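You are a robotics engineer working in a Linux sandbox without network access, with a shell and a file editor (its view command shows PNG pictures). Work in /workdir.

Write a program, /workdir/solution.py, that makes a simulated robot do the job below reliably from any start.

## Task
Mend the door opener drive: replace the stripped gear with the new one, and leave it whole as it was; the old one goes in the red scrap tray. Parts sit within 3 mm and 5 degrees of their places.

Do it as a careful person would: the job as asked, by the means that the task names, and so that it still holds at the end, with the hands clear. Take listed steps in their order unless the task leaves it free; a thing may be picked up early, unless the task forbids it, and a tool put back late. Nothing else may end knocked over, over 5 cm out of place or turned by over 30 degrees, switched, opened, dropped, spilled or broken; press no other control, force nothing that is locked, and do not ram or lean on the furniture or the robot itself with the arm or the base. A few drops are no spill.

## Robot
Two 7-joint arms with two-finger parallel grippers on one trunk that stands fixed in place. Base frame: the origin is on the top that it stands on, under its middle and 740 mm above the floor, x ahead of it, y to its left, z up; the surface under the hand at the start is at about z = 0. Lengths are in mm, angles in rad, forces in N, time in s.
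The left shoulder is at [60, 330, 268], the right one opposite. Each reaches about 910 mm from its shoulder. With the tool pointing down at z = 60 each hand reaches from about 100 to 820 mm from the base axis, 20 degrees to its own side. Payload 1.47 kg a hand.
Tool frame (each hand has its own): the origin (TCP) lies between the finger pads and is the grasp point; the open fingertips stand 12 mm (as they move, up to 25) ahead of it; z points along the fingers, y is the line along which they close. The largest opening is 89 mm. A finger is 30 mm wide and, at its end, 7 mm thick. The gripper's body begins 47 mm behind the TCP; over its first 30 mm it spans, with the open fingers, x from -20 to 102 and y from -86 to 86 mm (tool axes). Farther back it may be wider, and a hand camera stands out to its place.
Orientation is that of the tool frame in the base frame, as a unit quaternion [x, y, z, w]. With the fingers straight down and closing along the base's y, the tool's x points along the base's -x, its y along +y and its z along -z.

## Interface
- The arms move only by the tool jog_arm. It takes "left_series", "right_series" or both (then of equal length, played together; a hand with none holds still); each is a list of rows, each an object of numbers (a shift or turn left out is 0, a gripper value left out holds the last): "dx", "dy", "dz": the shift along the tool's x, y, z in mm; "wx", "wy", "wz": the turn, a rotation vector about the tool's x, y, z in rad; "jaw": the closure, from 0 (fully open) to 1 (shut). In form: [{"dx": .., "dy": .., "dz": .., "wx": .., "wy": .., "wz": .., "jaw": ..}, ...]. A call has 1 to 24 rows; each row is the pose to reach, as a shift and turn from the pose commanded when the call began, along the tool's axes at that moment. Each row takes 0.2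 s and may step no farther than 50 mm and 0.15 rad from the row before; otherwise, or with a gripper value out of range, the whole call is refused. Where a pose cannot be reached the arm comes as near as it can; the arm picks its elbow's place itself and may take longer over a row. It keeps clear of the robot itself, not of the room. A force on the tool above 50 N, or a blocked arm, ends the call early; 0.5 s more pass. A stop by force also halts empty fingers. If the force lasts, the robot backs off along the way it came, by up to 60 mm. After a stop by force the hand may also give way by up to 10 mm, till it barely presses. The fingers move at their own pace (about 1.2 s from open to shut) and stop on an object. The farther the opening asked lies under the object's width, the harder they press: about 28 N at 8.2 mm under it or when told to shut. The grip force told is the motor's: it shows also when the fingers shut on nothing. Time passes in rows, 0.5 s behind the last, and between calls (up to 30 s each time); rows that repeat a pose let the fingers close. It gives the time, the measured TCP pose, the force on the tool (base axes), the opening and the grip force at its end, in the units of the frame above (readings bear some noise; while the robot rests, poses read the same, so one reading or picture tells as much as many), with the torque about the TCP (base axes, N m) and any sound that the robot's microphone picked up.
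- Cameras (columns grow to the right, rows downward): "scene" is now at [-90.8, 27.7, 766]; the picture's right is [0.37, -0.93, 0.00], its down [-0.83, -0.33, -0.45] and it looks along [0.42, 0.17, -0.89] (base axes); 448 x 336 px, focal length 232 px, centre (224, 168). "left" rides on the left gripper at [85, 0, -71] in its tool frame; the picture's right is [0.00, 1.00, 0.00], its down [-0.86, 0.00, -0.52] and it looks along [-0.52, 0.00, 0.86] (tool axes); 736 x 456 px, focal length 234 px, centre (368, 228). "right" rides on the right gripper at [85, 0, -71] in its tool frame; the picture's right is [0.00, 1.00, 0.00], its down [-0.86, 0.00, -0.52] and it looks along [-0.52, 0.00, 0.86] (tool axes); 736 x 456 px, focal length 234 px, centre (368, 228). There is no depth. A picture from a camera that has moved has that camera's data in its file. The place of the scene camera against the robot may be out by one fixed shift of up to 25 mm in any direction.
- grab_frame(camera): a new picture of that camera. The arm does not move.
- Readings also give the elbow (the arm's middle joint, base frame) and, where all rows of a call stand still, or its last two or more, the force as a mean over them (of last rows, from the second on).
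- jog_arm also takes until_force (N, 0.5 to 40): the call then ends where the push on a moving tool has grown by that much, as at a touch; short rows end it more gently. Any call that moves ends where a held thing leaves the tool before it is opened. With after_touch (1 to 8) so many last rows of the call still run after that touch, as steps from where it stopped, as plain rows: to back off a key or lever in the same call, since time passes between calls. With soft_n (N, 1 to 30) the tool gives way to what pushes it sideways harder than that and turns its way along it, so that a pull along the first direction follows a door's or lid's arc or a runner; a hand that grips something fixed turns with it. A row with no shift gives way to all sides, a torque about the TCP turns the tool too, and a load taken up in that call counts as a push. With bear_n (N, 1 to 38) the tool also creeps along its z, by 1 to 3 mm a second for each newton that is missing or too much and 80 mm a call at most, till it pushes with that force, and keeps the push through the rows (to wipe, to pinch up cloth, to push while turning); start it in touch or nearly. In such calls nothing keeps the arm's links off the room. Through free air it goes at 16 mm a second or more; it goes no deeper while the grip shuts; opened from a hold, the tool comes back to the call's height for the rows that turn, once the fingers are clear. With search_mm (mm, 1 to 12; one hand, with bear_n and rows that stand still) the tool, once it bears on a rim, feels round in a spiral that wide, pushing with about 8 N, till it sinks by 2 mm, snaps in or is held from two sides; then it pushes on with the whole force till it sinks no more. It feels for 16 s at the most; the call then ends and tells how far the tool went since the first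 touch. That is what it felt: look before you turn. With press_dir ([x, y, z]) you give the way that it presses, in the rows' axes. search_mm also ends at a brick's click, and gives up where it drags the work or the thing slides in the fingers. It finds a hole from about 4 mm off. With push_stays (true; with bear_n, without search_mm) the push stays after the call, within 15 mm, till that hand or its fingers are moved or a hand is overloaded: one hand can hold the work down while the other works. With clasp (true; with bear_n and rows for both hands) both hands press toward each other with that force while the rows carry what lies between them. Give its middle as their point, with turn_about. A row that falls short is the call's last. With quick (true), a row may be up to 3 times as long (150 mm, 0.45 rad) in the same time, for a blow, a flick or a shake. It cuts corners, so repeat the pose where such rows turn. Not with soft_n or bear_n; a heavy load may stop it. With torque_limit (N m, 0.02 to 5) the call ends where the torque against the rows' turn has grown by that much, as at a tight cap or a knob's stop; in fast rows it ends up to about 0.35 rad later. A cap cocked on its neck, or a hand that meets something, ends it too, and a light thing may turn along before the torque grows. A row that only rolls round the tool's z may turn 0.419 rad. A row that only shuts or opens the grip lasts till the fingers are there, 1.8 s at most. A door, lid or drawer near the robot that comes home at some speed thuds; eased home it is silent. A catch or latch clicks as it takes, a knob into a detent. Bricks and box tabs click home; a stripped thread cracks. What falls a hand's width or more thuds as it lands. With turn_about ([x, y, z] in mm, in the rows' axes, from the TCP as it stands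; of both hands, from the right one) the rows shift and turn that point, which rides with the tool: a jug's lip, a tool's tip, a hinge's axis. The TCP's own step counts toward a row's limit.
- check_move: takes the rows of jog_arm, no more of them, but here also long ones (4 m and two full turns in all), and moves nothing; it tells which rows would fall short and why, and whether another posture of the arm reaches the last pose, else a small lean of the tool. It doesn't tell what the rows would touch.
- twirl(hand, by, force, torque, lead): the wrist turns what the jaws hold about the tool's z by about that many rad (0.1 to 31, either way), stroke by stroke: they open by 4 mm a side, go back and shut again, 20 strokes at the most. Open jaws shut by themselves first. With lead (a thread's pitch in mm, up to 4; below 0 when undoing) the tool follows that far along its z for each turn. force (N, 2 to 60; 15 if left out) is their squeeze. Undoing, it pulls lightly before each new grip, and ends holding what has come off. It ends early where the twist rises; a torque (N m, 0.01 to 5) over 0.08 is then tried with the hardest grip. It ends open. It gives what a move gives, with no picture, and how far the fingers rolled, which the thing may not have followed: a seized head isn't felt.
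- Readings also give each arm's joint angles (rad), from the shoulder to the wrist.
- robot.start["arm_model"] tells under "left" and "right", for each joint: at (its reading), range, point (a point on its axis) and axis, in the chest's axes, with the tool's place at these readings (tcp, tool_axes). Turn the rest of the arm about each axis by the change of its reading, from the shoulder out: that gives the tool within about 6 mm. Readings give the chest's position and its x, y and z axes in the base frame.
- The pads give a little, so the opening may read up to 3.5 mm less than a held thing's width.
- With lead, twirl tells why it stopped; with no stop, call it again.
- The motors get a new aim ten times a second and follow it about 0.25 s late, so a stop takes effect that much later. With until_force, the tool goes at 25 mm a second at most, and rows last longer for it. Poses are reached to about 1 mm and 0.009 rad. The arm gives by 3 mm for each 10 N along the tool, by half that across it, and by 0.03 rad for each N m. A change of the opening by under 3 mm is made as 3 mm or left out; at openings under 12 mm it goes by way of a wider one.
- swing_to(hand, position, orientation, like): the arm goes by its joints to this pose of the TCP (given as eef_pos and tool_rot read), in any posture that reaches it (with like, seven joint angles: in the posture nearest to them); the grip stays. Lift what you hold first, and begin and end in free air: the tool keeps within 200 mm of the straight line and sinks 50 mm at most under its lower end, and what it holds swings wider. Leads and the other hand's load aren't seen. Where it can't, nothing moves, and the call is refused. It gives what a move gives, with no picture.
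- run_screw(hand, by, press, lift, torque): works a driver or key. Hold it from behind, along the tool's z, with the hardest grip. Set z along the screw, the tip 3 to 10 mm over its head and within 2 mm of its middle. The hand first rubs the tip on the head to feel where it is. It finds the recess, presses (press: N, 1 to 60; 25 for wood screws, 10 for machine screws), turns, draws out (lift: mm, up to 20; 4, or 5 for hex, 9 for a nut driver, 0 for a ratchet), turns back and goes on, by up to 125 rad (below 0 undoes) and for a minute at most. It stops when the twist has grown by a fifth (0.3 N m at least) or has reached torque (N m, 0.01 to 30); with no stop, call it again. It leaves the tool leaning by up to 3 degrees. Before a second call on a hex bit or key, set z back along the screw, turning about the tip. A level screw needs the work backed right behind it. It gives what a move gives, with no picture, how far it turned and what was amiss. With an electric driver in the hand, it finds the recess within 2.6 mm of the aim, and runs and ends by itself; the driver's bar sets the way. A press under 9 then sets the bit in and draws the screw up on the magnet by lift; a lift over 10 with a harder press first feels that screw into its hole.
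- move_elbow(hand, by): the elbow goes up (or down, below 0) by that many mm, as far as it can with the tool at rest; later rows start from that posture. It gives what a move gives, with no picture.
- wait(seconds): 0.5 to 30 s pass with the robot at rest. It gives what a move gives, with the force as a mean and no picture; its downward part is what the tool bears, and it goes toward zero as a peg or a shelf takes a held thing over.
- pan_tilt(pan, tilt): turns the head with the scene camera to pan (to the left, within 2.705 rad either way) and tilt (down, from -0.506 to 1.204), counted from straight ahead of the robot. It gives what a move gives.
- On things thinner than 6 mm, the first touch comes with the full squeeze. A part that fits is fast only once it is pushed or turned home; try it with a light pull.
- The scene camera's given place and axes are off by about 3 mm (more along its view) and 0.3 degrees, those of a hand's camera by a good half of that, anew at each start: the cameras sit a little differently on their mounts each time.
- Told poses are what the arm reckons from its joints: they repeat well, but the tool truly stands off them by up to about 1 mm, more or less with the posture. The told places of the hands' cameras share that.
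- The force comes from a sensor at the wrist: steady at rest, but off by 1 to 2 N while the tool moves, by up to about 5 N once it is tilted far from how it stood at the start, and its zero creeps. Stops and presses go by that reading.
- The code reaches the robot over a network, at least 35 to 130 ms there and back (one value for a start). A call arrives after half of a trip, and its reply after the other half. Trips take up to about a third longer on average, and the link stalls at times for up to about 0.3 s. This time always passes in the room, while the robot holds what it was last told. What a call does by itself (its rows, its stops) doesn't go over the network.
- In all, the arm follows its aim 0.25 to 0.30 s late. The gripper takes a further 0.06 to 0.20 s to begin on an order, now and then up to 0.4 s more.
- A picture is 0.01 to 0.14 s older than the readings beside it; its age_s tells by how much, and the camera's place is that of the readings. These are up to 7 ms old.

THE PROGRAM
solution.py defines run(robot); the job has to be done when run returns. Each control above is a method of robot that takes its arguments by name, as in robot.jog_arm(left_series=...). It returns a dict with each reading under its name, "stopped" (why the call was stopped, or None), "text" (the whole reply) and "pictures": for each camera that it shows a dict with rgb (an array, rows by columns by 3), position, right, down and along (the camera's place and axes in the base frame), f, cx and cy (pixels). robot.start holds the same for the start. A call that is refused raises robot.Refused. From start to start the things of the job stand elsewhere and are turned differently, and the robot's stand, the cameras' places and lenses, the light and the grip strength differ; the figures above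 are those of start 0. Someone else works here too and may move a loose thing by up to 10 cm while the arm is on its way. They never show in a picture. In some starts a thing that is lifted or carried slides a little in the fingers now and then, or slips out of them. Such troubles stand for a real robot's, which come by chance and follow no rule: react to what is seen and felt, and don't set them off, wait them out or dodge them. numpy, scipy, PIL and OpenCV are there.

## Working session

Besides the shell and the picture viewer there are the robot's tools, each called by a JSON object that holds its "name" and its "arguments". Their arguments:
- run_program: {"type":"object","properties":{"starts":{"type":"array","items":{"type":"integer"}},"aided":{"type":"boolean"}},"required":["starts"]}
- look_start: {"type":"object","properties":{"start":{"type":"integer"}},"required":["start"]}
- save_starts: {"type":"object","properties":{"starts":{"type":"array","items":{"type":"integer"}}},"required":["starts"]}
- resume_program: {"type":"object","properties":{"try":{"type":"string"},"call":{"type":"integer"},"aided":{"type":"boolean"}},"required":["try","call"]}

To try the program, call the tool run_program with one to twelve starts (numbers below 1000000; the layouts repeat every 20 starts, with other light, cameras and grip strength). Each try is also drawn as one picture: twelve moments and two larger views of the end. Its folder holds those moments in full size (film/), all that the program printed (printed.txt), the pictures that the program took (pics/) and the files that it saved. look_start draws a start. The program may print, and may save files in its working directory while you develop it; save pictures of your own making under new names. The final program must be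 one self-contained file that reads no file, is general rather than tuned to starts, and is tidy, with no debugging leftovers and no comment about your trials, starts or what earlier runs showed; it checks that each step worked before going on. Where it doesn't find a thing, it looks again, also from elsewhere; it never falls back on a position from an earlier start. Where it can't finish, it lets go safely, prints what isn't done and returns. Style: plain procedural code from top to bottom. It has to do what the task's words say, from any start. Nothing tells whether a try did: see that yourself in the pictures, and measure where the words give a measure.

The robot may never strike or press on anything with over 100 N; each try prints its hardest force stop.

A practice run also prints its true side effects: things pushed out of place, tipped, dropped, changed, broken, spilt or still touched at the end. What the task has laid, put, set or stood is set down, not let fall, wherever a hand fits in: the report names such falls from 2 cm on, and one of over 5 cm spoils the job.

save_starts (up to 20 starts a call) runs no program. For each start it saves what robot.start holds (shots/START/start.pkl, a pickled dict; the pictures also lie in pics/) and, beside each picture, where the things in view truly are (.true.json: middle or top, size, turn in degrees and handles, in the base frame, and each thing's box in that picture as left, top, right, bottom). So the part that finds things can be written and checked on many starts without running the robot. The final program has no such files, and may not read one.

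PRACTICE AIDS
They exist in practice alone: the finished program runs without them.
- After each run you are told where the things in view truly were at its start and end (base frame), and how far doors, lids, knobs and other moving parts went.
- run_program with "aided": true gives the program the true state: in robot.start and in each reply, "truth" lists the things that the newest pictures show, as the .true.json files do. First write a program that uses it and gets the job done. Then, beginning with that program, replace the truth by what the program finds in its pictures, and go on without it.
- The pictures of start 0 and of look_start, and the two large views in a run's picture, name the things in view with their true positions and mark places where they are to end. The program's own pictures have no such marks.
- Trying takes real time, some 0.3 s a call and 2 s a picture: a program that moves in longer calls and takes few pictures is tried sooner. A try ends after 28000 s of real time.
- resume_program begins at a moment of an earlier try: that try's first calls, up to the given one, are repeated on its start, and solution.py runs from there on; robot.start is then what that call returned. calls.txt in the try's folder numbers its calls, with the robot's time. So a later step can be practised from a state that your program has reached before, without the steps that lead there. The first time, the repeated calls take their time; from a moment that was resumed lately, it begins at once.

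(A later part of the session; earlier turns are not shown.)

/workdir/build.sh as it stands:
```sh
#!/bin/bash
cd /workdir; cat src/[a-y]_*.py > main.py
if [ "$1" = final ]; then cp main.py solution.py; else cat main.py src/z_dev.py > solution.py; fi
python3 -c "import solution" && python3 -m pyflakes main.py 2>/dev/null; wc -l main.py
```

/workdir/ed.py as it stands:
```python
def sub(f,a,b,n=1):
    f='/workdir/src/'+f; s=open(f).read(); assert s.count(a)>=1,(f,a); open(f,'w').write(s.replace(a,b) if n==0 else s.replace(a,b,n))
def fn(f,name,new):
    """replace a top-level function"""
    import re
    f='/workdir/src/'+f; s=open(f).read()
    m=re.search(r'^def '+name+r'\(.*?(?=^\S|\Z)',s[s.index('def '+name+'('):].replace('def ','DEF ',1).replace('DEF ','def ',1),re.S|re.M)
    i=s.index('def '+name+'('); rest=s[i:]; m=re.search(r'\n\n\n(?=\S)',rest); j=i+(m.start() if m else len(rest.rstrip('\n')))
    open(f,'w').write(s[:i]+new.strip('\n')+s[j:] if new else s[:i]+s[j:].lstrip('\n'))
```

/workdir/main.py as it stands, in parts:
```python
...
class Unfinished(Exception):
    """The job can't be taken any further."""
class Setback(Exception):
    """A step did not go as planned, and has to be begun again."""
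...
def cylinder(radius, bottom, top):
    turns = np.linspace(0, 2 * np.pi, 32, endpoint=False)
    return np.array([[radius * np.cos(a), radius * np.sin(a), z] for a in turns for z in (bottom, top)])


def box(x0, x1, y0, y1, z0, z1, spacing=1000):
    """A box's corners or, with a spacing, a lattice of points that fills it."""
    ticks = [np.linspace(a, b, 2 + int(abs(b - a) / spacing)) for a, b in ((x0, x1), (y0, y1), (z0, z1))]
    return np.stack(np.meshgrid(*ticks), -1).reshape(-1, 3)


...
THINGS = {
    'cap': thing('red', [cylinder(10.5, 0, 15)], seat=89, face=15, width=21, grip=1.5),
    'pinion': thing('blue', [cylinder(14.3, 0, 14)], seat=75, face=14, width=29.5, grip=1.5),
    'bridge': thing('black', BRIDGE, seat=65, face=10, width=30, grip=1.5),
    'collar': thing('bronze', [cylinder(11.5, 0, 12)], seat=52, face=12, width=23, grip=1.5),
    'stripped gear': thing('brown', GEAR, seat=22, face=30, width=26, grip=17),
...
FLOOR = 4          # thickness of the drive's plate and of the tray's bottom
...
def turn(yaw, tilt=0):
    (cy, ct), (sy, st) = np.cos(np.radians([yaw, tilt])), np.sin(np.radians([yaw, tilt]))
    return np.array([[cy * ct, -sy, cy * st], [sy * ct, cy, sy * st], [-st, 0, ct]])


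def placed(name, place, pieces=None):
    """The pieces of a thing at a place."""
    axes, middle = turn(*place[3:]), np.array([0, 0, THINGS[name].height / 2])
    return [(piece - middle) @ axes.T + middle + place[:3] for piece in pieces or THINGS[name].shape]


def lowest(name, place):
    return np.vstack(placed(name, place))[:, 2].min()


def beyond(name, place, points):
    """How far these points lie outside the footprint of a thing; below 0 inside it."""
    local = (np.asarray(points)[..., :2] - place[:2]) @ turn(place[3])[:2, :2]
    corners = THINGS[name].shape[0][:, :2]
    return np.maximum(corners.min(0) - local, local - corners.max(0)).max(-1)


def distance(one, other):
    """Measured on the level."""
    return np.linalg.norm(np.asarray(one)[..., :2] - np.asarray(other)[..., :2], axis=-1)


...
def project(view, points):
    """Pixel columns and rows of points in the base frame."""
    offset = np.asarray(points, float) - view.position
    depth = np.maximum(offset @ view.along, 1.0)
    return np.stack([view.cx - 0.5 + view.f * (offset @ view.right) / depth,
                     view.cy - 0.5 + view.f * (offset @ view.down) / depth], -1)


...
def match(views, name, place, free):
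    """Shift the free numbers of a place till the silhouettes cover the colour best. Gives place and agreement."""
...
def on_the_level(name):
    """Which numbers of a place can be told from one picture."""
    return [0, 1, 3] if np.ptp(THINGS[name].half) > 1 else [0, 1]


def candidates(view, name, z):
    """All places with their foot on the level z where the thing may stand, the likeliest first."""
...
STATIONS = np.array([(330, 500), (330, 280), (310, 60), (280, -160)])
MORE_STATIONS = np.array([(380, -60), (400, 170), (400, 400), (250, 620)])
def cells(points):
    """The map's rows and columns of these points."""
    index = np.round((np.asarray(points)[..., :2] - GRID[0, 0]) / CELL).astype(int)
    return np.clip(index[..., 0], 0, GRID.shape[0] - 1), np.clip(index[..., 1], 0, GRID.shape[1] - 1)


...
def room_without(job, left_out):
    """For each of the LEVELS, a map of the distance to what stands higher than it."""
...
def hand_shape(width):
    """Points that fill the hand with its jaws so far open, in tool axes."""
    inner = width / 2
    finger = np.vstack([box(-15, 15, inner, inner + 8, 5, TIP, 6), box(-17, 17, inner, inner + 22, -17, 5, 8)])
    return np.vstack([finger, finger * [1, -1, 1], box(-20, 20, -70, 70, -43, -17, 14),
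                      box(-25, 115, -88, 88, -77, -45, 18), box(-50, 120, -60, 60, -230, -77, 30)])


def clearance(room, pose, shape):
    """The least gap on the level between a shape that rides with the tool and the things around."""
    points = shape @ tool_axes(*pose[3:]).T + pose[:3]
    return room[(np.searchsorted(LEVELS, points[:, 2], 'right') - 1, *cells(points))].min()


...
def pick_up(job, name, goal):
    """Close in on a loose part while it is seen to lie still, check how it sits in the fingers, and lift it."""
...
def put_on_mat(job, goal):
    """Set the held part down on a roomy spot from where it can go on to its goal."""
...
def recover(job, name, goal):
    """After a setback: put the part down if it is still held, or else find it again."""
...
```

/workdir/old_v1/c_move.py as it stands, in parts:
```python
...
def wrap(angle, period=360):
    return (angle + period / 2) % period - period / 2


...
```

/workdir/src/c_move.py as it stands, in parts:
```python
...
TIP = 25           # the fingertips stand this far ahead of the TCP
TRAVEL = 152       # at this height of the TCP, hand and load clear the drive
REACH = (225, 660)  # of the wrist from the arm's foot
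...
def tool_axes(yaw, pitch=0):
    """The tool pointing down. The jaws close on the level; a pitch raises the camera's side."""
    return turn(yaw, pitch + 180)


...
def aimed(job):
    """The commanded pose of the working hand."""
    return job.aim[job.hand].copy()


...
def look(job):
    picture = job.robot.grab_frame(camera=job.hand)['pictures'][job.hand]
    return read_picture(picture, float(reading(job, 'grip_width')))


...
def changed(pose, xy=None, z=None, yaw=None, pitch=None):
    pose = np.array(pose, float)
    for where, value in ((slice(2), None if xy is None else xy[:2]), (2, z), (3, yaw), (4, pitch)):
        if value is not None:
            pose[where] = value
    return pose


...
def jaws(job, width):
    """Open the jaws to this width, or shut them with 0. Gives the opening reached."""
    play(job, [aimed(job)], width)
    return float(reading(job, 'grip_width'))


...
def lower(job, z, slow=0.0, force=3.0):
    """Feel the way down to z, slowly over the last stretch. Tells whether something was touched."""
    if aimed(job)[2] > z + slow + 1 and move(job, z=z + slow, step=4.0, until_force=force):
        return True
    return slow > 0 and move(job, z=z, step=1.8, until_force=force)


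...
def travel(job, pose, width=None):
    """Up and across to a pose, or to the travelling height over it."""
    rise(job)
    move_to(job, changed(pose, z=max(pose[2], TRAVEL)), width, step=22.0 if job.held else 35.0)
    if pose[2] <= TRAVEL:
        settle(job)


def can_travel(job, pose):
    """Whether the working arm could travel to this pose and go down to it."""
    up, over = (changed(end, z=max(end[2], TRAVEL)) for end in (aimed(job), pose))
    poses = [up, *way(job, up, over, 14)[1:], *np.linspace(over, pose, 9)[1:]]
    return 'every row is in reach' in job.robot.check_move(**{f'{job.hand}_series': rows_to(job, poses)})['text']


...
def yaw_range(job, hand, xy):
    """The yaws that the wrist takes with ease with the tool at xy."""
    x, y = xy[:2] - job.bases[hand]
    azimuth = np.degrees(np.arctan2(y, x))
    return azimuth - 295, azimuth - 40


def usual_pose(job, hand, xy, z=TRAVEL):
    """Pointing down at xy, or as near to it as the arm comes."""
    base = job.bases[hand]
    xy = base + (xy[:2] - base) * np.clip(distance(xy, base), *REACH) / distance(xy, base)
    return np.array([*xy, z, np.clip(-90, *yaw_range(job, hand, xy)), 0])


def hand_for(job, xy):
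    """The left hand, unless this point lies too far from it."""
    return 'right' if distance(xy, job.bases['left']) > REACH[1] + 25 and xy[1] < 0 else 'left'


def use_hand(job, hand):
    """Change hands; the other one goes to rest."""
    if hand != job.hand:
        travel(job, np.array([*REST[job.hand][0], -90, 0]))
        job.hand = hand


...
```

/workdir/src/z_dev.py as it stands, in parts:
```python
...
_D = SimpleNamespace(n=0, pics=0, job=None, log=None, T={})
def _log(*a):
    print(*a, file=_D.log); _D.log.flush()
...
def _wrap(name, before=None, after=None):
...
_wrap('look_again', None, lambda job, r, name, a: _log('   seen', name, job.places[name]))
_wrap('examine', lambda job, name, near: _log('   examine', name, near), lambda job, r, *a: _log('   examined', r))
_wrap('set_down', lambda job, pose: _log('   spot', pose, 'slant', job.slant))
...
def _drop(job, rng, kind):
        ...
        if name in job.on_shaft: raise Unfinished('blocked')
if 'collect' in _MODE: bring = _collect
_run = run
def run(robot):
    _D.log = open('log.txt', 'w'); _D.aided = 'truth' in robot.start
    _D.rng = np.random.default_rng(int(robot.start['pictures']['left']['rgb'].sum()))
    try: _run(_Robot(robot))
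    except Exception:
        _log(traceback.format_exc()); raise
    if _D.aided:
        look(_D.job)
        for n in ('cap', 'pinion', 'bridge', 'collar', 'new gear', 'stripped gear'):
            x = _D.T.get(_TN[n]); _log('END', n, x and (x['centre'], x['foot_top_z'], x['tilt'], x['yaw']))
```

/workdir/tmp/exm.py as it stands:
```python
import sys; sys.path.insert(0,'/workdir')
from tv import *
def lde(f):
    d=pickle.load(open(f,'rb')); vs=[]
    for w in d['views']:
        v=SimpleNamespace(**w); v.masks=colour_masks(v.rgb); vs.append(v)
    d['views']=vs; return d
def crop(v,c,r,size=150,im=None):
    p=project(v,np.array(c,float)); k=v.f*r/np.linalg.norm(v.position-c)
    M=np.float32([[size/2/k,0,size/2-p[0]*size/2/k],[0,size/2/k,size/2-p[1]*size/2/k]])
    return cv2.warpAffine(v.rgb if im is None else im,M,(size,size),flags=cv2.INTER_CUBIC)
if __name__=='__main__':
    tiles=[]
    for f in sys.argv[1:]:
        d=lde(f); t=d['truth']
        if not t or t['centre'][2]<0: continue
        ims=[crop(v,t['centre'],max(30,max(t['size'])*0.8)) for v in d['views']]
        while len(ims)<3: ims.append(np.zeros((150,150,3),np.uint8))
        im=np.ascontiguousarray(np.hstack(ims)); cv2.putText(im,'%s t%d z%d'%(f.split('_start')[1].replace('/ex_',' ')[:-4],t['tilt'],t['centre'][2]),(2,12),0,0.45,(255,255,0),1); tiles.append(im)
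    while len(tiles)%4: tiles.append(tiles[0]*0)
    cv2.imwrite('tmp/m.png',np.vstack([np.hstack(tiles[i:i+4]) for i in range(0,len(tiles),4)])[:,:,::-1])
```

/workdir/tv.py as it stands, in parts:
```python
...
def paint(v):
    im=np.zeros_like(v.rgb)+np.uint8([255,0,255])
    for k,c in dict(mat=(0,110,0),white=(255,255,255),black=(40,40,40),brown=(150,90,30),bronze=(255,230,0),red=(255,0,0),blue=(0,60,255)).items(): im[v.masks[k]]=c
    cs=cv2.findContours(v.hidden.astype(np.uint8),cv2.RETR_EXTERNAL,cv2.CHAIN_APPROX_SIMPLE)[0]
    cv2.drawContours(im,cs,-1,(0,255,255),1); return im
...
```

View /workdir/tmp/m.png

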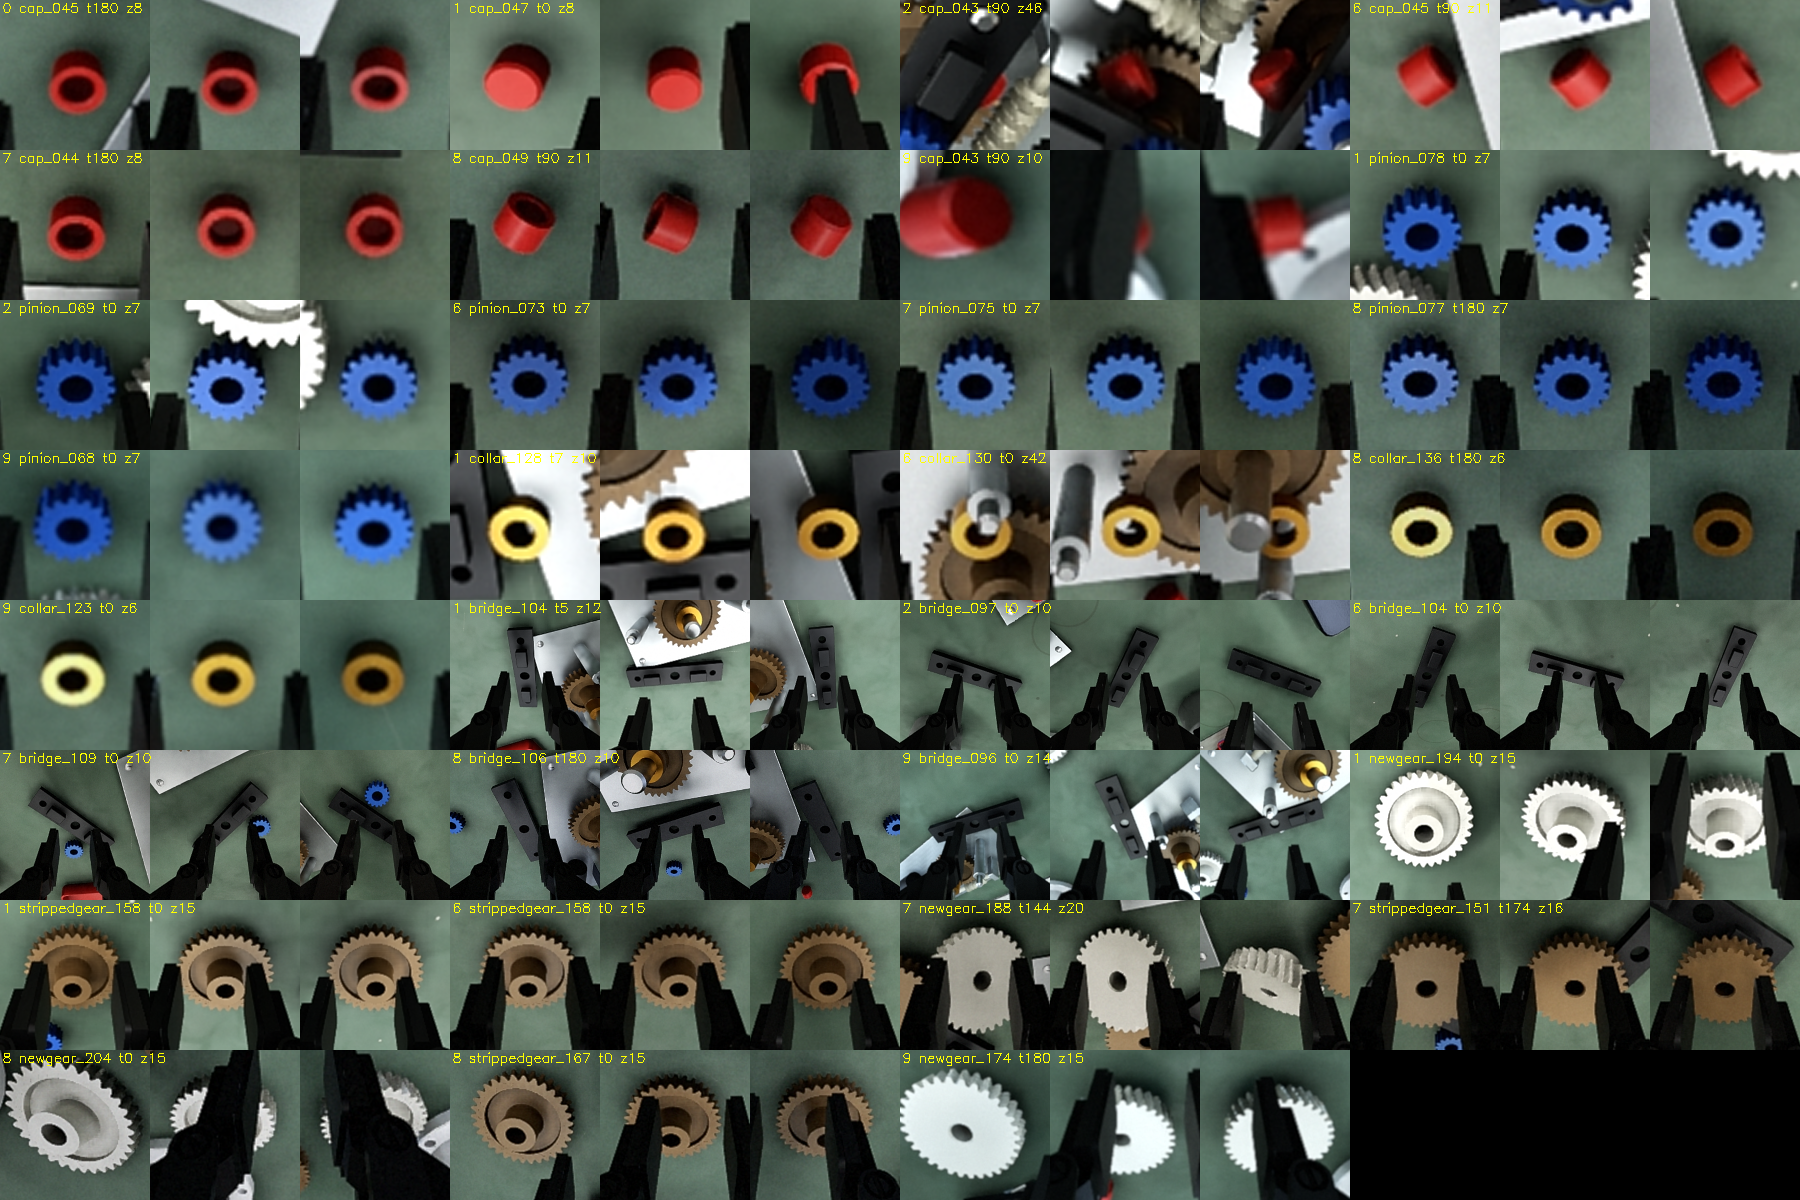

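```bash
cd /workdir && cat > src/e_find.py <<'EOF'


# ---------------------------------------------------------------- finding a part again

# The tilts at which a part comes to rest on the level, as far as its silhouette tells them apart.
RESTING = {'cap': (0, 90), 'pinion': (0, 90), 'collar': (0, 90), 'bridge': (0, 180),
           'stripped gear': (0, 144, 180), 'new gear': (0, 144, 180)}


def look_again(job, name, allowed):
    """Check that a loose thing still lies at its place, and correct the place."""
    old = job.places[name]
    place, fit = match([look(job)], name, old, on_the_level(name))
    if fit < 0.45 or distance(place, old) > allowed:
        raise Setback(f'the {name} is no longer where it was')
    if fit > 0.7:
        job.places[name] = place


def views_around(job, name, near):
    """Pictures of a point from three sides, from as low as the hand safely goes."""
    room, shape, views = room_without(job, name), hand_shape(OPEN), []
    yaws = yaw_range(job, job.hand, near)[1] - np.array([15, 105, 195])
    for yaw in yaws if abs(yaws[0] - aimed(job)[3]) < abs(yaws[-1] - aimed(job)[3]) else yaws[::-1]:
        over = changed(usual_pose(job, job.hand, near[:2] + 25 * tool_axes(yaw)[:2, 0]), yaw=yaw)
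        poses = [pose for pose in (changed(over, z=z) for z in (90, TRAVEL, 240)) if clearance(room, pose, shape) > 15]
        if poses and can_travel(job, poses[0]):
            travel(job, poses[0], OPEN)
            lower(job, poses[0][2])
            views.append(look(job))
    return views


def sample(image, view, points):
    pixels = np.float32(project(view, points)).reshape(-1, 1, 2)
    return cv2.remap(np.float32(image), pixels, None, cv2.INTER_LINEAR).ravel()


def locate(views, name, near):
    """The point about there at which all pictures show a patch of the part's colour and size."""
    item = THINGS[name]
    points = box(-40, 40, -40, 40, 4, 104, 4) + [*near[:2], 0]
    score = -0.003 * distance(points, near)
    for view in views:
        size = view.f * item.half[1] / np.linalg.norm(view.position - near[:3])
        mask = np.float32(view.masks[item.colour] & ~view.hidden)
        score += sample(cv2.GaussianBlur(mask, (0, 0), 0.8 * size) - cv2.GaussianBlur(mask, (0, 0), 2 * size), view, points)
    return points[np.argmax(score)]


def top_shows(views, place):
    """Whether the cap's closed end is where this place has it: the other end shows its dark bore."""
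    vote = 0.0
    for view in views:
        seen, fit = match([view], 'cap', place, [0, 1])
        axis = turn(*place[3:])[:, 2]
        facing = axis @ (view.position - seen[:3]) / np.linalg.norm(view.position - seen[:3])
        level = 15.0 * (facing > 0)
        ring, bore = (np.median(sample(view.rgb[..., 0], view, placed('cap', seen, [cylinder(radius, level, level)])[0]))
                      for radius in (8.3, 2.0))
        vote += (fit > 0.7) * facing * abs(facing) * (min(bore / max(ring, 1), 1) - 0.72)
    return vote >= 0


def place_in(job, views, name, near):
    """The place of a part that may lie in any way, and how well it agrees with these pictures."""
    middle = locate(views, name, near) - [0, 0, THINGS[name].height / 2]
    on_drive = beyond('drive', job.places['drive'], middle)
    level = FLOOR * (min(on_drive, beyond('tray', job.places['tray'], middle)) < 0)
    found = []
    for tilt in RESTING[name]:
        round_ = tilt % 180 == 0 and name != 'bridge'
        for yaw in [near[3]] if round_ else near[3] + np.arange(0, 360 if tilt % 90 else 180, 45):
            z = level - lowest(name, np.array([0, 0, 0, 0, tilt]))
            place, fit = match(views, name, [*middle[:2], z, yaw, tilt], [0, 1] if round_ else [0, 1, 3])
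            found.append((place, fit - 0.015 * (tilt != 0)))
            if on_drive < THINGS[name].half[0]:
                place, fit = match(views, name, [*middle, yaw, tilt], [0, 1, 2] if round_ else [0, 1, 2, 3, 4])
                found.append((place, fit - (0.04 if round_ else 0.08)))
    place, fit = max(found, key=lambda entry: entry[1])
    if name == 'cap' and not top_shows(views, place):
        place[4] += 180
    place[4] = wrap(place[4])
    return place, fit


def search(job, name):
    """Look for a loose thing, first about its last place, then all over the mat."""
    last, tried = job.places[name], []
    stations = sorted([*STATIONS, *MORE_STATIONS], key=lambda xy: distance(xy, last))
    for xy, z in [(last, TRAVEL + 50), *((xy, 320) for xy in stations)]:
        if not job.held:
            use_hand(job, hand_for(job, xy))
        travel(job, usual_pose(job, job.hand, xy, z), None if job.held else OPEN)
        guesses = [(place, fit) for place, fit in candidates(look(job), name, 0) if fit > 0.35
                   and job.others[cells(place)] < 110 and sum(distance(place, other) < 30 for other in tried) < 2]
        for place, fit in guesses[:2]:
            tried.append(place)
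            if name != 'tray':
                use_hand(job, hand_for(job, place))
                views = views_around(job, name, place)
                place, fit = place_in(job, views, name, place) if len(views) > 1 else (place, fit)
            if fit > 0.65:
                job.places[name] = place
                return
    raise Unfinished(f'the {name} could not be found')
EOF
python3 - <<'EOF'
from ed import *
sub('c_move.py',"TRAVEL = 152 ","OPEN = 89          # the jaws' largest opening\nTRAVEL = 152 ")
sub('f_job.py',", 89)",", OPEN)",0)
sub('z_dev.py',"_wrap('examine', lambda job, name, near: _log('   examine', name, near), lambda job, r, *a: _log('   examined', r))","_wrap('place_in', lambda job, views, name, near: _log('   examine', name, near), lambda job, r, *a: _log('   examined', r[0], round(r[1], 2)))")
EOF
./build.sh; cat > tmp/t4.py <<'EOF'
import sys; sys.path.insert(0,'/workdir/tmp'); sys.path.insert(0,'/workdir')
from exm import *
from multiprocessing import Pool
def one(f):
    d=lde(f); t=d['truth']
    if len(d['views'])<2 or (t and t['centre'][2]<0): return None
    job=SimpleNamespace(places=dict(drive=d['drive'],tray=d['tray'])); t0=time.time()
    near=d['near'].copy()
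    if d['name']=='bridge' and t: near[3]=t['yaw']+8
    p,fit=place_in(job,d['views'],d['name'],near); c=p[:3]+[0,0,THINGS[d['name']].height/2]
    return '%-28s %s fit %.2f'%(f.split('_start')[1][:-4],p[2:],fit)+(' | err %s true tilt %d yaw %d'%(c-t['centre'],t['tilt'],t['yaw']) if t else '')+' %.0fs'%(time.time()-t0)
if __name__=='__main__':
    cv2.setNumThreads(1)
    with Pool(4) as P:
        for r in P.map(one,sys.argv[1:]):
            if r: print(r)
EOF
nproc; python3 tmp/t4.py runs/015*/ex_cap* runs/015*/ex_pin* runs/015*/ex_col* runs/015*/ex_br* runs/015*/ex_*gear*
```

```text
998 main.py
2
0/ex_cap_045                 [  3.  138.7  90. ] fit 0.82 | err [ 0.  -1.5  2.5] true tilt 180 yaw 17 0s
1/ex_cap_047                 [0. 0. 0.] fit 0.68 | err [-1.3  1.7 -0.5] true tilt 0 yaw -90 0s
2/ex_cap_043                 [ 43.2 110.  -57.1] fit 0.49 | err [ 1.8 -2.5  4.7] true tilt 90 yaw -120 1s
6/ex_cap_045                 [  3.   26.3 -90. ] fit 0.80 | err [-1.  -0.8 -0.5] true tilt 90 yaw -67 0s
7/ex_cap_044                 [   0.    0. -180.] fit 0.91 | err [ 0.4 -0.6 -0.5] true tilt 180 yaw 129 0s
8/ex_cap_049                 [  3.  88. -90.] fit 0.86 | err [ 0.   1.2 -0.5] true tilt 90 yaw 176 0s
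9/ex_cap_043                 [ 3.  52.1 90. ] fit 0.37 | err [-5.   0.3  0.5] true tilt 90 yaw 139 0s
1/ex_pinion_078              [0. 0. 0.] fit 0.87 | err [-1.2 -0.6  0. ] true tilt 0 yaw -85 0s
2/ex_pinion_069              [0. 0. 0.] fit 0.85 | err [ 0.6 -1.4  0. ] true tilt 0 yaw -176 0s
6/ex_pinion_073              [0. 0. 0.] fit 0.85 | err [-0.7  0.2  0. ] true tilt 0 yaw -88 0s
7/ex_pinion_075              [0. 0. 0.] fit 0.90 | err [0.3 0.2 0. ] true tilt 0 yaw -95 0s
8/ex_pinion_077              [0. 0. 0.] fit 0.86 | err [-0.3  0.9  0. ] true tilt 180 yaw -90 1s
9/ex_pinion_068              [0. 0. 0.] fit 0.87 | err [-1.2  0.2  0. ] true tilt 0 yaw -49 0s
1/ex_collar_128              [6.6 0.  0. ] fit 0.83 | err [-2.2  0.3  2.6] true tilt 7 yaw -100 1s
6/ex_collar_130              [31.5  0.   0. ] fit 0.52 | err [  7.  -33.   -4.5] true tilt 0 yaw -93 1s
8/ex_collar_136              [0. 0. 0.] fit 0.86 | err [-0.5  1.4  0. ] true tilt 180 yaw 68 0s
9/ex_collar_123              [0. 0. 0.] fit 0.89 | err [0.2 0.5 0. ] true tilt 0 yaw -78 0s
1/ex_bridge_104              [ 0.  79.8  0. ] fit 0.88 | err [-0.4 -1.3 -2. ] true tilt 5 yaw -101 3s
2/ex_bridge_097              [  0.  122.7   0. ] fit 0.85 | err [-1.6  0.1  0. ] true tilt 0 yaw -57 2s
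6/ex_bridge_104              [  0.  123.9   0. ] fit 0.85 | err [ 0.8 -1.2  0. ] true tilt 0 yaw -55 1s
7/ex_bridge_109              [  0.  -64.9   0. ] fit 0.93 | err [-0.4  0.3  0. ] true tilt 0 yaw -64 1s
8/ex_bridge_106              [   0.   -78.3 -180. ] fit 0.84 | err [1.3 1.2 0. ] true tilt 180 yaw -80 3s
9/ex_bridge_096              [   0.  -111.6    0. ] fit 0.87 | err [-0.1 -0.3 -4. ] true tilt 0 yaw -112 3s
1/ex_newgear_194             [0. 0. 0.] fit 0.88 | err [-2.7  2.   0. ] true tilt 0 yaw -59 2s
1/ex_strippedgear_158        [0. 0. 0.] fit 0.93 | err [-1.3 -0.3  0. ] true tilt 0 yaw -88 1s
6/ex_strippedgear_158        [0. 0. 0.] fit 0.93 | err [-1.  -0.2  0. ] true tilt 0 yaw 23 1s
7/ex_newgear_188             [  4.8 213.7 144. ] fit 0.91 | err [-0.9  0.2 -0.2] true tilt 144 yaw 168 1s
7/ex_strippedgear_151        [   0.    0. -180.] fit 0.89 | err [ 1.8 -0.6 -1. ] true tilt 174 yaw -140 1s
8/ex_newgear_204             [  4.8 395.3 144. ] fit 0.19 | err [3.9 0.  4.8] true tilt 0 yaw -161 1s
8/ex_strippedgear_167        [0. 0. 0.] fit 0.83 | err [-1.7  0.8  0. ] true tilt 0 yaw -78 1s
9/ex_newgear_174             [   0.    0. -180.] fit 0.63 | err [-3.1 -0.6  0. ] true tilt 180 yaw 32 1s
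```

```bash
cd /workdir && cat > tmp/t5.py <<'EOF'
import sys; sys.path.insert(0,'/workdir/tmp'); sys.path.insert(0,'/workdir')
from exm import *
rows=[]
for f in sys.argv[1:]:
    d=lde(f); t=d['truth']; r=max(24,max(t['size'])*0.8)
    rows.append(np.hstack([crop(v,t['centre'],r,200) for v in d['views']]+[crop(v,t['centre'],r,200,paint(v)) for v in d['views']]))
cv2.imwrite('tmp/m.png',np.vstack(rows)[:,:,::-1])
EOF
python3 tmp/t5.py runs/015_start0/ex_cap_045.pkl runs/015_start6/ex_cap_045.pkl runs/015_start8/ex_cap_049.pkl runs/015_start6/ex_collar_130.pkl runs/015_start9/ex_collar_123.pkl
```

```text
(no output)
```

View /workdir/tmp/m.png

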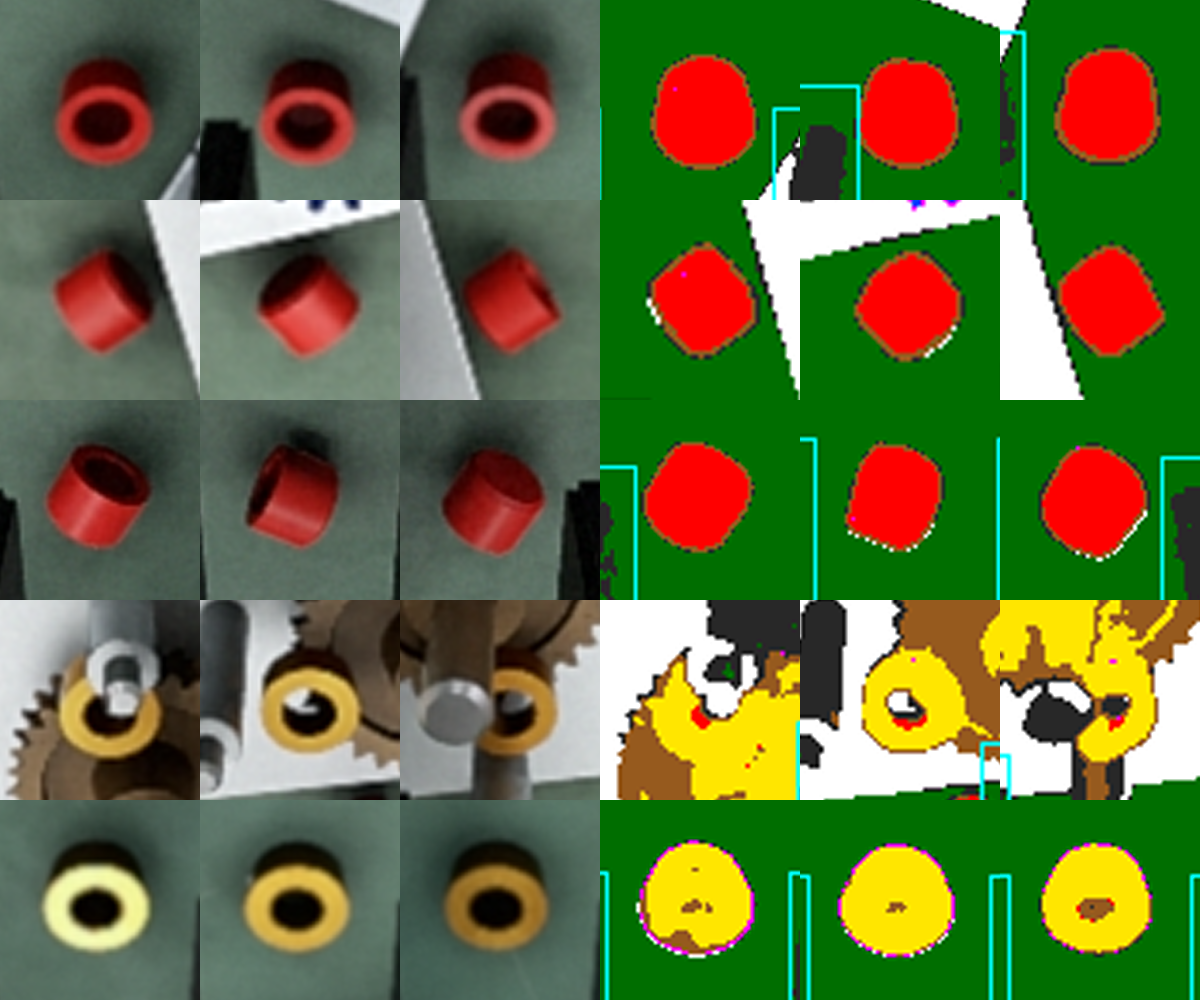

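```bash
cd /workdir && python3 - <<'EOF'
from ed import *
E='e_find.py'
sub(E,'''def place_in(job''','''def fitted(views, name, place, free):
    """Match a place in all pictures. Its agreement is that of the best two, each forgiven a small shift."""
    place = match(views, name, place, free)[0]
    alone = [match([view], name, place, [0, 1]) for view in views]
    return place, np.mean(sorted(fit - 0.01 * distance(seen, place) for seen, fit in alone)[-2:])


def place_in(job''')
sub(E,"place, fit = match(views, name, [*middle[:2]","place, fit = fitted(views, name, [*middle[:2]")
sub(E,"place, fit = match(views, name, [*middle, ","place, fit = fitted(views, name, [*middle, ")
sub(E,"    place, fit = max(found","    job.dbg = found\n    place, fit = max(found")
s=open('tmp/t4.py').read()
s=s.replace("+' %.0fs'%(time.time()-t0)","+' %.0fs'%(time.time()-t0)+' '+str({int(k):round(max(f for q,f in job.dbg if q[4]%180==k%180 and (d['name']=='cap' or abs(q[4])==k)),2) for k in RESTING[d['name']]}).replace('np.float64','')").replace('Pool(4)','Pool(2)')
open('tmp/t4.py','w').write(s)
EOF
python3 tmp/t4.py runs/015*/ex_cap* runs/015_start[12]/ex_pin* runs/015*/ex_col* runs/015*/ex_br* runs/015*/ex_*gear* | cut -c1-150
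```

```text
0/ex_cap_045                 [   0.    0. -180.] fit 0.91 | err [-0.6 -2.2 -0.5] true tilt 180 yaw 17 0s {0: (0.91), 90: (0.85)}
1/ex_cap_047                 [0. 0. 0.] fit 0.89 | err [-1.3  1.7 -0.5] true tilt 0 yaw -90 0s {0: (0.89), 90: (0.84)}
2/ex_cap_043                 [39.8  0.   0. ] fit 0.67 | err [ 0.8 -1.4  1.3] true tilt 90 yaw -120 0s {0: (0.67), 90: (0.51)}
6/ex_cap_045                 [  3.   25.5 -90. ] fit 0.88 | err [-0.9 -0.8 -0.5] true tilt 90 yaw -67 0s {0: (0.79), 90: (0.88)}
7/ex_cap_044                 [   0.    0. -180.] fit 0.94 | err [ 0.4 -0.6 -0.5] true tilt 180 yaw 129 0s {0: (0.94), 90: (0.89)}
8/ex_cap_049                 [  3.  88. -90.] fit 0.90 | err [ 0.   1.2 -0.5] true tilt 90 yaw 176 0s {0: (0.84), 90: (0.9)}
9/ex_cap_043                 [ 3.  52.4 90. ] fit 0.55 | err [-5.   0.4  0.5] true tilt 90 yaw 139 0s {0: (0.5), 90: (0.55)}
1/ex_pinion_078              [0. 0. 0.] fit 0.91 | err [-1.2 -0.6  0. ] true tilt 0 yaw -85 0s {0: (0.91), 90: (0.82)}
2/ex_pinion_069              [0. 0. 0.] fit 0.91 | err [ 0.6 -1.4  0. ] true tilt 0 yaw -176 0s {0: (0.91), 90: (0.82)}
1/ex_collar_128              [4. 0. 0.] fit 0.89 | err [-2.5  0.8  0. ] true tilt 7 yaw -100 0s {0: (0.89), 90: (0.81)}
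6/ex_collar_130              [4. 0. 0.] fit 0.53 | err [  7.4 -39.2 -32. ] true tilt 0 yaw -93 0s {0: (0.53), 90: (0.48)}
8/ex_collar_136              [0. 0. 0.] fit 0.92 | err [-0.5  1.4  0. ] true tilt 180 yaw 68 0s {0: (0.92), 90: (0.83)}
9/ex_collar_123              [0. 0. 0.] fit 0.93 | err [0.2 0.5 0. ] true tilt 0 yaw -78 0s {0: (0.93), 90: (0.8)}
1/ex_bridge_104              [   0.  -100.2    0. ] fit 0.92 | err [-0.2 -0.1 -2. ] true tilt 5 yaw -101 2s {0: (0.92), 180: (0.83)}
2/ex_bridge_097              [  0.  122.7   0. ] fit 0.88 | err [-1.6  0.1  0. ] true tilt 0 yaw -57 1s {0: (0.88), 180: (0.8)}
6/ex_bridge_104              [  0.  123.9   0. ] fit 0.90 | err [ 0.8 -1.2  0. ] true tilt 0 yaw -55 1s {0: (0.9), 180: (0.81)}
7/ex_bridge_109              [  0.  -64.9   0. ] fit 0.95 | err [-0.4  0.3  0. ] true tilt 0 yaw -64 1s {0: (0.95), 180: (0.84)}
8/ex_bridge_106              [   0.   -78.6 -180. ] fit 0.86 | err [1.2 1.8 0. ] true tilt 180 yaw -80 2s {0: (0.81), 180: (0.86)}
9/ex_bridge_096              [   0.  -112.2    0. ] fit 0.90 | err [-0.2  0.1 -4. ] true tilt 0 yaw -112 2s {0: (0.9), 180: (0.81)}
1/ex_newgear_194             [0. 0. 0.] fit 0.89 | err [-2.7  2.   0. ] true tilt 0 yaw -59 1s {0: (0.89), 144: (0.76), 180: (0.81)}
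1/ex_strippedgear_158        [0. 0. 0.] fit 0.93 | err [-1.3 -0.3  0. ] true tilt 0 yaw -88 1s {0: (0.93), 144: (0.74), 180: (0.83)}
6/ex_strippedgear_158        [0. 0. 0.] fit 0.93 | err [-1.  -0.2  0. ] true tilt 0 yaw 23 1s {0: (0.93), 144: (0.74), 180: (0.81)}
7/ex_newgear_188             [  4.8 212.8 144. ] fit 0.91 | err [-0.8  0.  -0.2] true tilt 144 yaw 168 1s {0: (0.74), 144: (0.91), 180: (0.8)}
7/ex_strippedgear_151        [   0.    0. -180.] fit 0.90 | err [ 1.8 -0.6 -1. ] true tilt 174 yaw -140 1s {0: (0.77), 144: (0.83), 180: (0.9)}
8/ex_newgear_204             [  4.8 395.3 144. ] fit 0.22 | err [3.9 0.  4.8] true tilt 0 yaw -161 1s {0: (-0.62), 144: (0.22), 180: (-0.64)}
8/ex_strippedgear_167        [0. 0. 0.] fit 0.89 | err [-1.7  0.8  0. ] true tilt 0 yaw -78 1s {0: (0.89), 144: (0.68), 180: (0.74)}
9/ex_newgear_174             [   0.    0. -180.] fit 0.78 | err [-3.1 -0.6  0. ] true tilt 180 yaw 32 1s {0: (0.73), 144: (0.71), 180: (0.78)}
```

```bash
cd /workdir && python3 - <<'EOF'
from ed import *
E='e_find.py'
fn(E,'place_in','''
def place_in(job, views, name, near):
    """The place of a part that may lie in any way, and how well it agrees with these pictures."""
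    middle = locate(views, name, near) - [0, 0, THINGS[name].height / 2]
    if name == 'bridge':
        middle = match(views, name, [*middle, near[3], 0], [0, 1, 3])[0][:3]
    off_drive = beyond('drive', job.places['drive'], middle)
    level = FLOOR * (min(off_drive, beyond('tray', job.places['tray'], middle)) < 0)
    found = []
    for tilt in RESTING[name]:
        round_ = tilt % 180 == 0 and name != 'bridge'
        for yaw in [near[3]] if round_ else near[3] + np.arange(0, 360 if tilt % 90 else 180, 45):
            z = level - lowest(name, np.array([0, 0, 0, 0, tilt]))
            place, fit = fitted(views, name, [*middle[:2], z, yaw, tilt], [0, 1] if round_ else [0, 1, 3])
            found.append((place, fit - 0.01 * (tilt != 0)))
            if off_drive < THINGS[name].half[0]:
                place, fit = fitted(views, name, [*middle, yaw, tilt], [0, 1, 2] if round_ else [0, 1, 2, 3, 4])
                found.append((place, fit - (0.04 if round_ else 0.08)))
    place, fit = max(found, key=lambda entry: entry[1])
    if name == 'cap' and not top_shows(views, place):
        place[4] += 180
    place[4] = wrap(place[4])
    return place, fit
''')
sub(E,"""            tried.append(place)
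""","""            tried.append(place)
            place[3] = last[3] + wrap(place[3] - last[3], 180) * (3 in on_the_level(name))
""")
s=open('src/z_dev.py').read()
s=s.replace("if 'collect' in _MODE: bring = _collect\n",'''if 'collect' in _MODE: bring = _collect
_INJ = [m.replace('_', ' ').split(':')[1:] for m in _MODE if m.startswith('drop:')]
_ONLY = [n.replace('_', ' ') for m in _MODE if m.startswith('only:') for n in m.split(':')[1:]]
def _inject(job, *a):
    for e in _INJ:
        if e[0] == job.held and e[1] == _D.goal:
            _INJ.remove(e); kind = e[2] if e[2] != 'any' else ['drive', 'tumble', 'flat'][_D.rng.integers(3)]
            _drop(job, _D.rng, kind); jaws(job, 0); raise Setback('INJECTED drop')
_wrap('put_on_mat', _inject); _wrap('put_on_shaft', _inject); _wrap('put_in_tray', _inject)
_b2 = bring
def bring(job, name, goal):
    _D.goal = goal
    if _ONLY and name not in _ONLY: return
    if _ONLY and name == 'new gear' and 'stripped gear' not in _ONLY:
        _D.name = name; pick_up(job, name, 'mat'); _D.goal = 'mat'
        try: put_on_mat(job, 'mat')
        except Setback: recover(job, name, 'mat')
        goal = 'mat'
    _b2(job, name, goal)
''')
open('src/z_dev.py','w').write(s)
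EOF
echo "drop:cap:mat:tumble only:cap" > mode.txt; ./build.sh
cat > tmp/sum.sh <<'EOF'
#!/bin/bash
# summary of a run's logs; second arg = extra pattern
for d in /workdir/runs/$1_start*; do echo "## $(basename $d) t=$(grep -E '^[0-9]+ [0-9.]+ ' $d/log.txt | tail -1 | cut -d' ' -f2)"; grep -E "^!!|Traceback|Error|home False|examined${2:+|$2}" $d/log.txt | sed 's/np.float64//g; s/array//g' | tr -s ' ' | cut -c1-170; done
EOF
```

```text
1008 main.py
```

{"name": "run_program", "arguments": {"starts": [10,11,12,13,14,16], "aided": true}}

```text
start 10: the program ran to its end; ended at 90 s after 67 calls; force stops 0; side effects: none; picture: runs/016_start10/film.png
truly, at the start (base frame, mm): new gear middle [325.0, 491.0, 15.0], turned 89.0 degrees; blue limit pinion middle [330.0, 300.0, 82.0], turned -90.0 degrees; bearing bridge middle [330.0, 300.0, 75.0], turned -90.0 degrees; red shaft cap middle [330.0, 300.0, 97.0], turned -90.0 degrees; stripped gear middle [330.0, 300.0, 37.0], turned -90.0 degrees; scrap tray top [228.0, 10.0, 4.0], turned -121.0 degrees; red scrap tray middle [228.0, 10.0, 13.0], turned -121.0 degrees; leaflet middle [615.0, 392.0, 133.0], turned -93.0 degrees
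truly, at the end (base frame, mm): bearing bridge middle [330.0, 300.0, 75.0], turned -90.0 degrees; stripped gear middle [330.0, 300.0, 37.0], turned -90.0 degrees; scrap tray top [228.0, 10.0, 4.0], turned -121.0 degrees; red scrap tray middle [228.0, 10.0, 13.0], turned -121.0 degrees
INJECTED drop
@66 Stopped: the cap could not be found. Not done: cap to the mat, pinion to the mat, bridge to the mat, collar to the mat, stripped gear to the tray, new gear to the shaft, collar to the shaft, bridge to the shaft, pinion to the shaft, cap to the shaft

start 11: the program ran to its end; ended at 275 s after 178 calls; force stops 0; side effects: none; picture: runs/016_start11/film.png
truly, at the start (base frame, mm): new gear middle [287.0, 279.0, 15.0], turned 67.0 degrees; blue limit pinion middle [330.0, 50.0, 82.0], turned -90.0 degrees; bearing bridge middle [330.0, 50.0, 75.0], turned -90.0 degrees; red shaft cap middle [330.0, 50.0, 97.0], turned -90.0 degrees; stripped gear middle [330.0, 50.0, 37.0], turned -90.0 degrees; scrap tray top [235.0, -246.0, 4.0], turned -102.0 degrees; red scrap tray middle [235.0, -246.0, 13.0], turned -102.0 degrees; leaflet middle [607.0, 45.0, 133.0], turned -88.0 degrees
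truly, at the end (base frame, mm): new gear middle [287.0, 279.0, 15.0], turned 67.0 degrees; blue limit pinion middle [330.0, 50.0, 82.0], turned -90.0 degrees; bearing bridge middle [330.0, 50.0, 75.0], turned -90.0 degrees; red shaft cap middle [330.0, 50.0, 97.0], turned 42.0 degrees; stripped gear middle [330.0, 50.0, 37.0], turned -90.0 degrees; scrap tray top [235.0, -246.0, 4.0], turned -102.0 degrees; leaflet middle [607.0, 45.0, 133.0], turned -88.0 degrees; red scrap tray middle [235.0, -246.0, 13.0], turned -102.0 degrees
INJECTED drop
@58 the cap slipped out of the fingers
The drive is mended, and the stripped gear lies in the tray.

start 12: the program ran to its end; ended at 199 s after 145 calls; force stops 0; side effects: none; picture: runs/016_start12/film.png
truly, at the start (base frame, mm): new gear middle [336.0, 473.0, 15.0], turned -109.0 degrees; blue limit pinion middle [330.0, 300.0, 82.0], turned -90.0 degrees; bearing bridge middle [330.0, 300.0, 75.0], turned -90.0 degrees; red shaft cap middle [330.0, 300.0, 97.0], turned -90.0 degrees; stripped gear middle [330.0, 300.0, 37.0], turned -90.0 degrees; scrap tray top [197.0, -7.0, 4.0], turned -53.0 degrees; leaflet middle [614.0, 403.0, 133.0], turned -91.0 degrees; red scrap tray middle [197.0, -7.0, 13.0], turned -53.0 degrees
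truly, at the end (base frame, mm): new gear middle [336.0, 473.0, 15.0], turned -109.0 degrees; blue limit pinion middle [330.0, 300.0, 82.0], turned -90.0 degrees; bearing bridge middle [330.0, 300.0, 75.0], turned -90.0 degrees; red shaft cap middle [330.0, 300.0, 97.0], turned 167.0 degrees; stripped gear middle [330.0, 300.0, 37.0], turned -90.0 degrees; scrap tray top [197.0, -7.0, 4.0], turned -53.0 degrees; leaflet middle [614.0, 403.0, 133.0], turned -91.0 degrees; red scrap tray middle [197.0, -7.0, 13.0], turned -53.0 degrees
INJECTED drop
The drive is mended, and the stripped gear lies in the tray.

start 13: the program ran to its end; ended at 125 s after 109 calls; force stops 0; side effects: none; picture: runs/016_start13/film.png
truly, at the start (base frame, mm): new gear middle [182.0, 203.0, 15.0], turned 171.0 degrees; blue limit pinion middle [330.0, 200.0, 82.0], turned -90.0 degrees; bearing bridge middle [330.0, 200.0, 75.0], turned -90.0 degrees; red shaft cap middle [330.0, 200.0, 97.0], turned -90.0 degrees; stripped gear middle [330.0, 200.0, 37.0], turned -90.0 degrees; scrap tray top [169.0, 1.0, 4.0], turned -67.0 degrees; red scrap tray middle [169.0, 1.0, 13.0], turned -67.0 degrees; leaflet middle [589.0, 119.0, 133.0], turned -88.0 degrees
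truly, at the end (base frame, mm): 
INJECTED drop
@65 the left arm did not get where it was sent: out of reach
@68 the left arm did not get where it was sent: out of reach
@71 the left arm did not get where it was sent: out of reach
@74 the left arm did not get where it was sent: out of reach
@77 the left arm did not get where it was sent: out of reach
@80 the left arm did not get where it was sent: out of reach
@83 the left arm did not get where it was sent: out of reach
@86 the left arm did not get where it was sent: out of reach
@89 the left arm did not get where it was sent: out of reach
@92 the left arm did not get where it was sent: out of reach
@95 the left arm did not get where it was sent: out of reach
@98 the left arm did not get where it was sent: out of reach
@101 the left arm did not get where it was sent: out of reach
@104 the left arm did not get where it was sent: out of reach
@107 the left arm did not get where it was sent: out of reach
@107 Stopped: the cap could not be brought to the mat. Not done: cap to the mat, pinion to the mat, bridge to the mat, collar to the mat, stripped gear to the tray, new gear to the shaft, collar to the shaft, bridge to the shaft, pinion to the shaft, cap to the shaft

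start 14: the program ran to its end; ended at 386 s after 255 calls; force stops 0; side effects: none; picture: runs/016_start14/film.png
truly, at the start (base frame, mm): new gear middle [259.0, 227.0, 15.0], turned 30.0 degrees; blue limit pinion middle [330.0, 50.0, 82.0], turned -90.0 degrees; bearing bridge middle [330.0, 50.0, 75.0], turned -90.0 degrees; red shaft cap middle [330.0, 50.0, 97.0], turned -90.0 degrees; stripped gear middle [330.0, 50.0, 37.0], turned -90.0 degrees; scrap tray top [247.0, -243.0, 4.0], turned -113.0 degrees; leaflet middle [598.0, -1.0, 133.0], turned -92.0 degrees; red scrap tray middle [247.0, -243.0, 13.0], turned -113.0 degrees
truly, at the end (base frame, mm): new gear middle [259.0, 227.0, 15.0], turned 30.0 degrees; blue limit pinion middle [330.0, 50.0, 82.0], turned -90.0 degrees; bearing bridge middle [330.0, 50.0, 75.0], turned -90.0 degrees; red shaft cap middle [330.0, 50.0, 97.0], turned -154.0 degrees; stripped gear middle [330.0, 50.0, 37.0], turned -90.0 degrees; scrap tray top [247.0, -243.0, 4.0], turned -113.0 degrees; leaflet middle [598.0, -1.0, 133.0], turned -92.0 degrees; red scrap tray middle [247.0, -243.0, 13.0], turned -113.0 degrees
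INJECTED drop
The drive is mended, and the stripped gear lies in the tray.

start 16: the program ran to its end; ended at 231 s after 157 calls; force stops 0; side effects: none; picture: runs/016_start16/film.png
truly, at the start (base frame, mm): new gear middle [426.0, 309.0, 15.0], turned -20.0 degrees; blue limit pinion middle [380.0, 100.0, 82.0], turned -90.0 degrees; bearing bridge middle [380.0, 100.0, 75.0], turned -90.0 degrees; red shaft cap middle [380.0, 100.0, 97.0], turned -90.0 degrees; stripped gear middle [380.0, 100.0, 37.0], turned -90.0 degrees; scrap tray top [179.0, -88.0, 4.0], turned -122.0 degrees; leaflet middle [648.0, 170.0, 133.0], turned -89.0 degrees; red scrap tray middle [179.0, -88.0, 13.0], turned -122.0 degrees; ear defenders middle [650.0, 650.0, 41.0], turned -70.0 degrees
truly, at the end (base frame, mm): new gear middle [426.0, 309.0, 15.0], turned -20.0 degrees; blue limit pinion middle [380.0, 100.0, 82.0], turned -90.0 degrees; bearing bridge middle [380.0, 100.0, 75.0], turned -90.0 degrees; red shaft cap middle [380.0, 100.0, 97.0], turned 141.0 degrees; stripped gear middle [380.0, 100.0, 37.0], turned -90.0 degrees; scrap tray top [179.0, -88.0, 4.0], turned -122.0 degrees; leaflet middle [648.0, 170.0, 133.0], turned -89.0 degrees; red scrap tray middle [179.0, -88.0, 13.0], turned -122.0 degrees
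INJECTED drop
The drive is mended, and the stripped gear lies in the tray.
```

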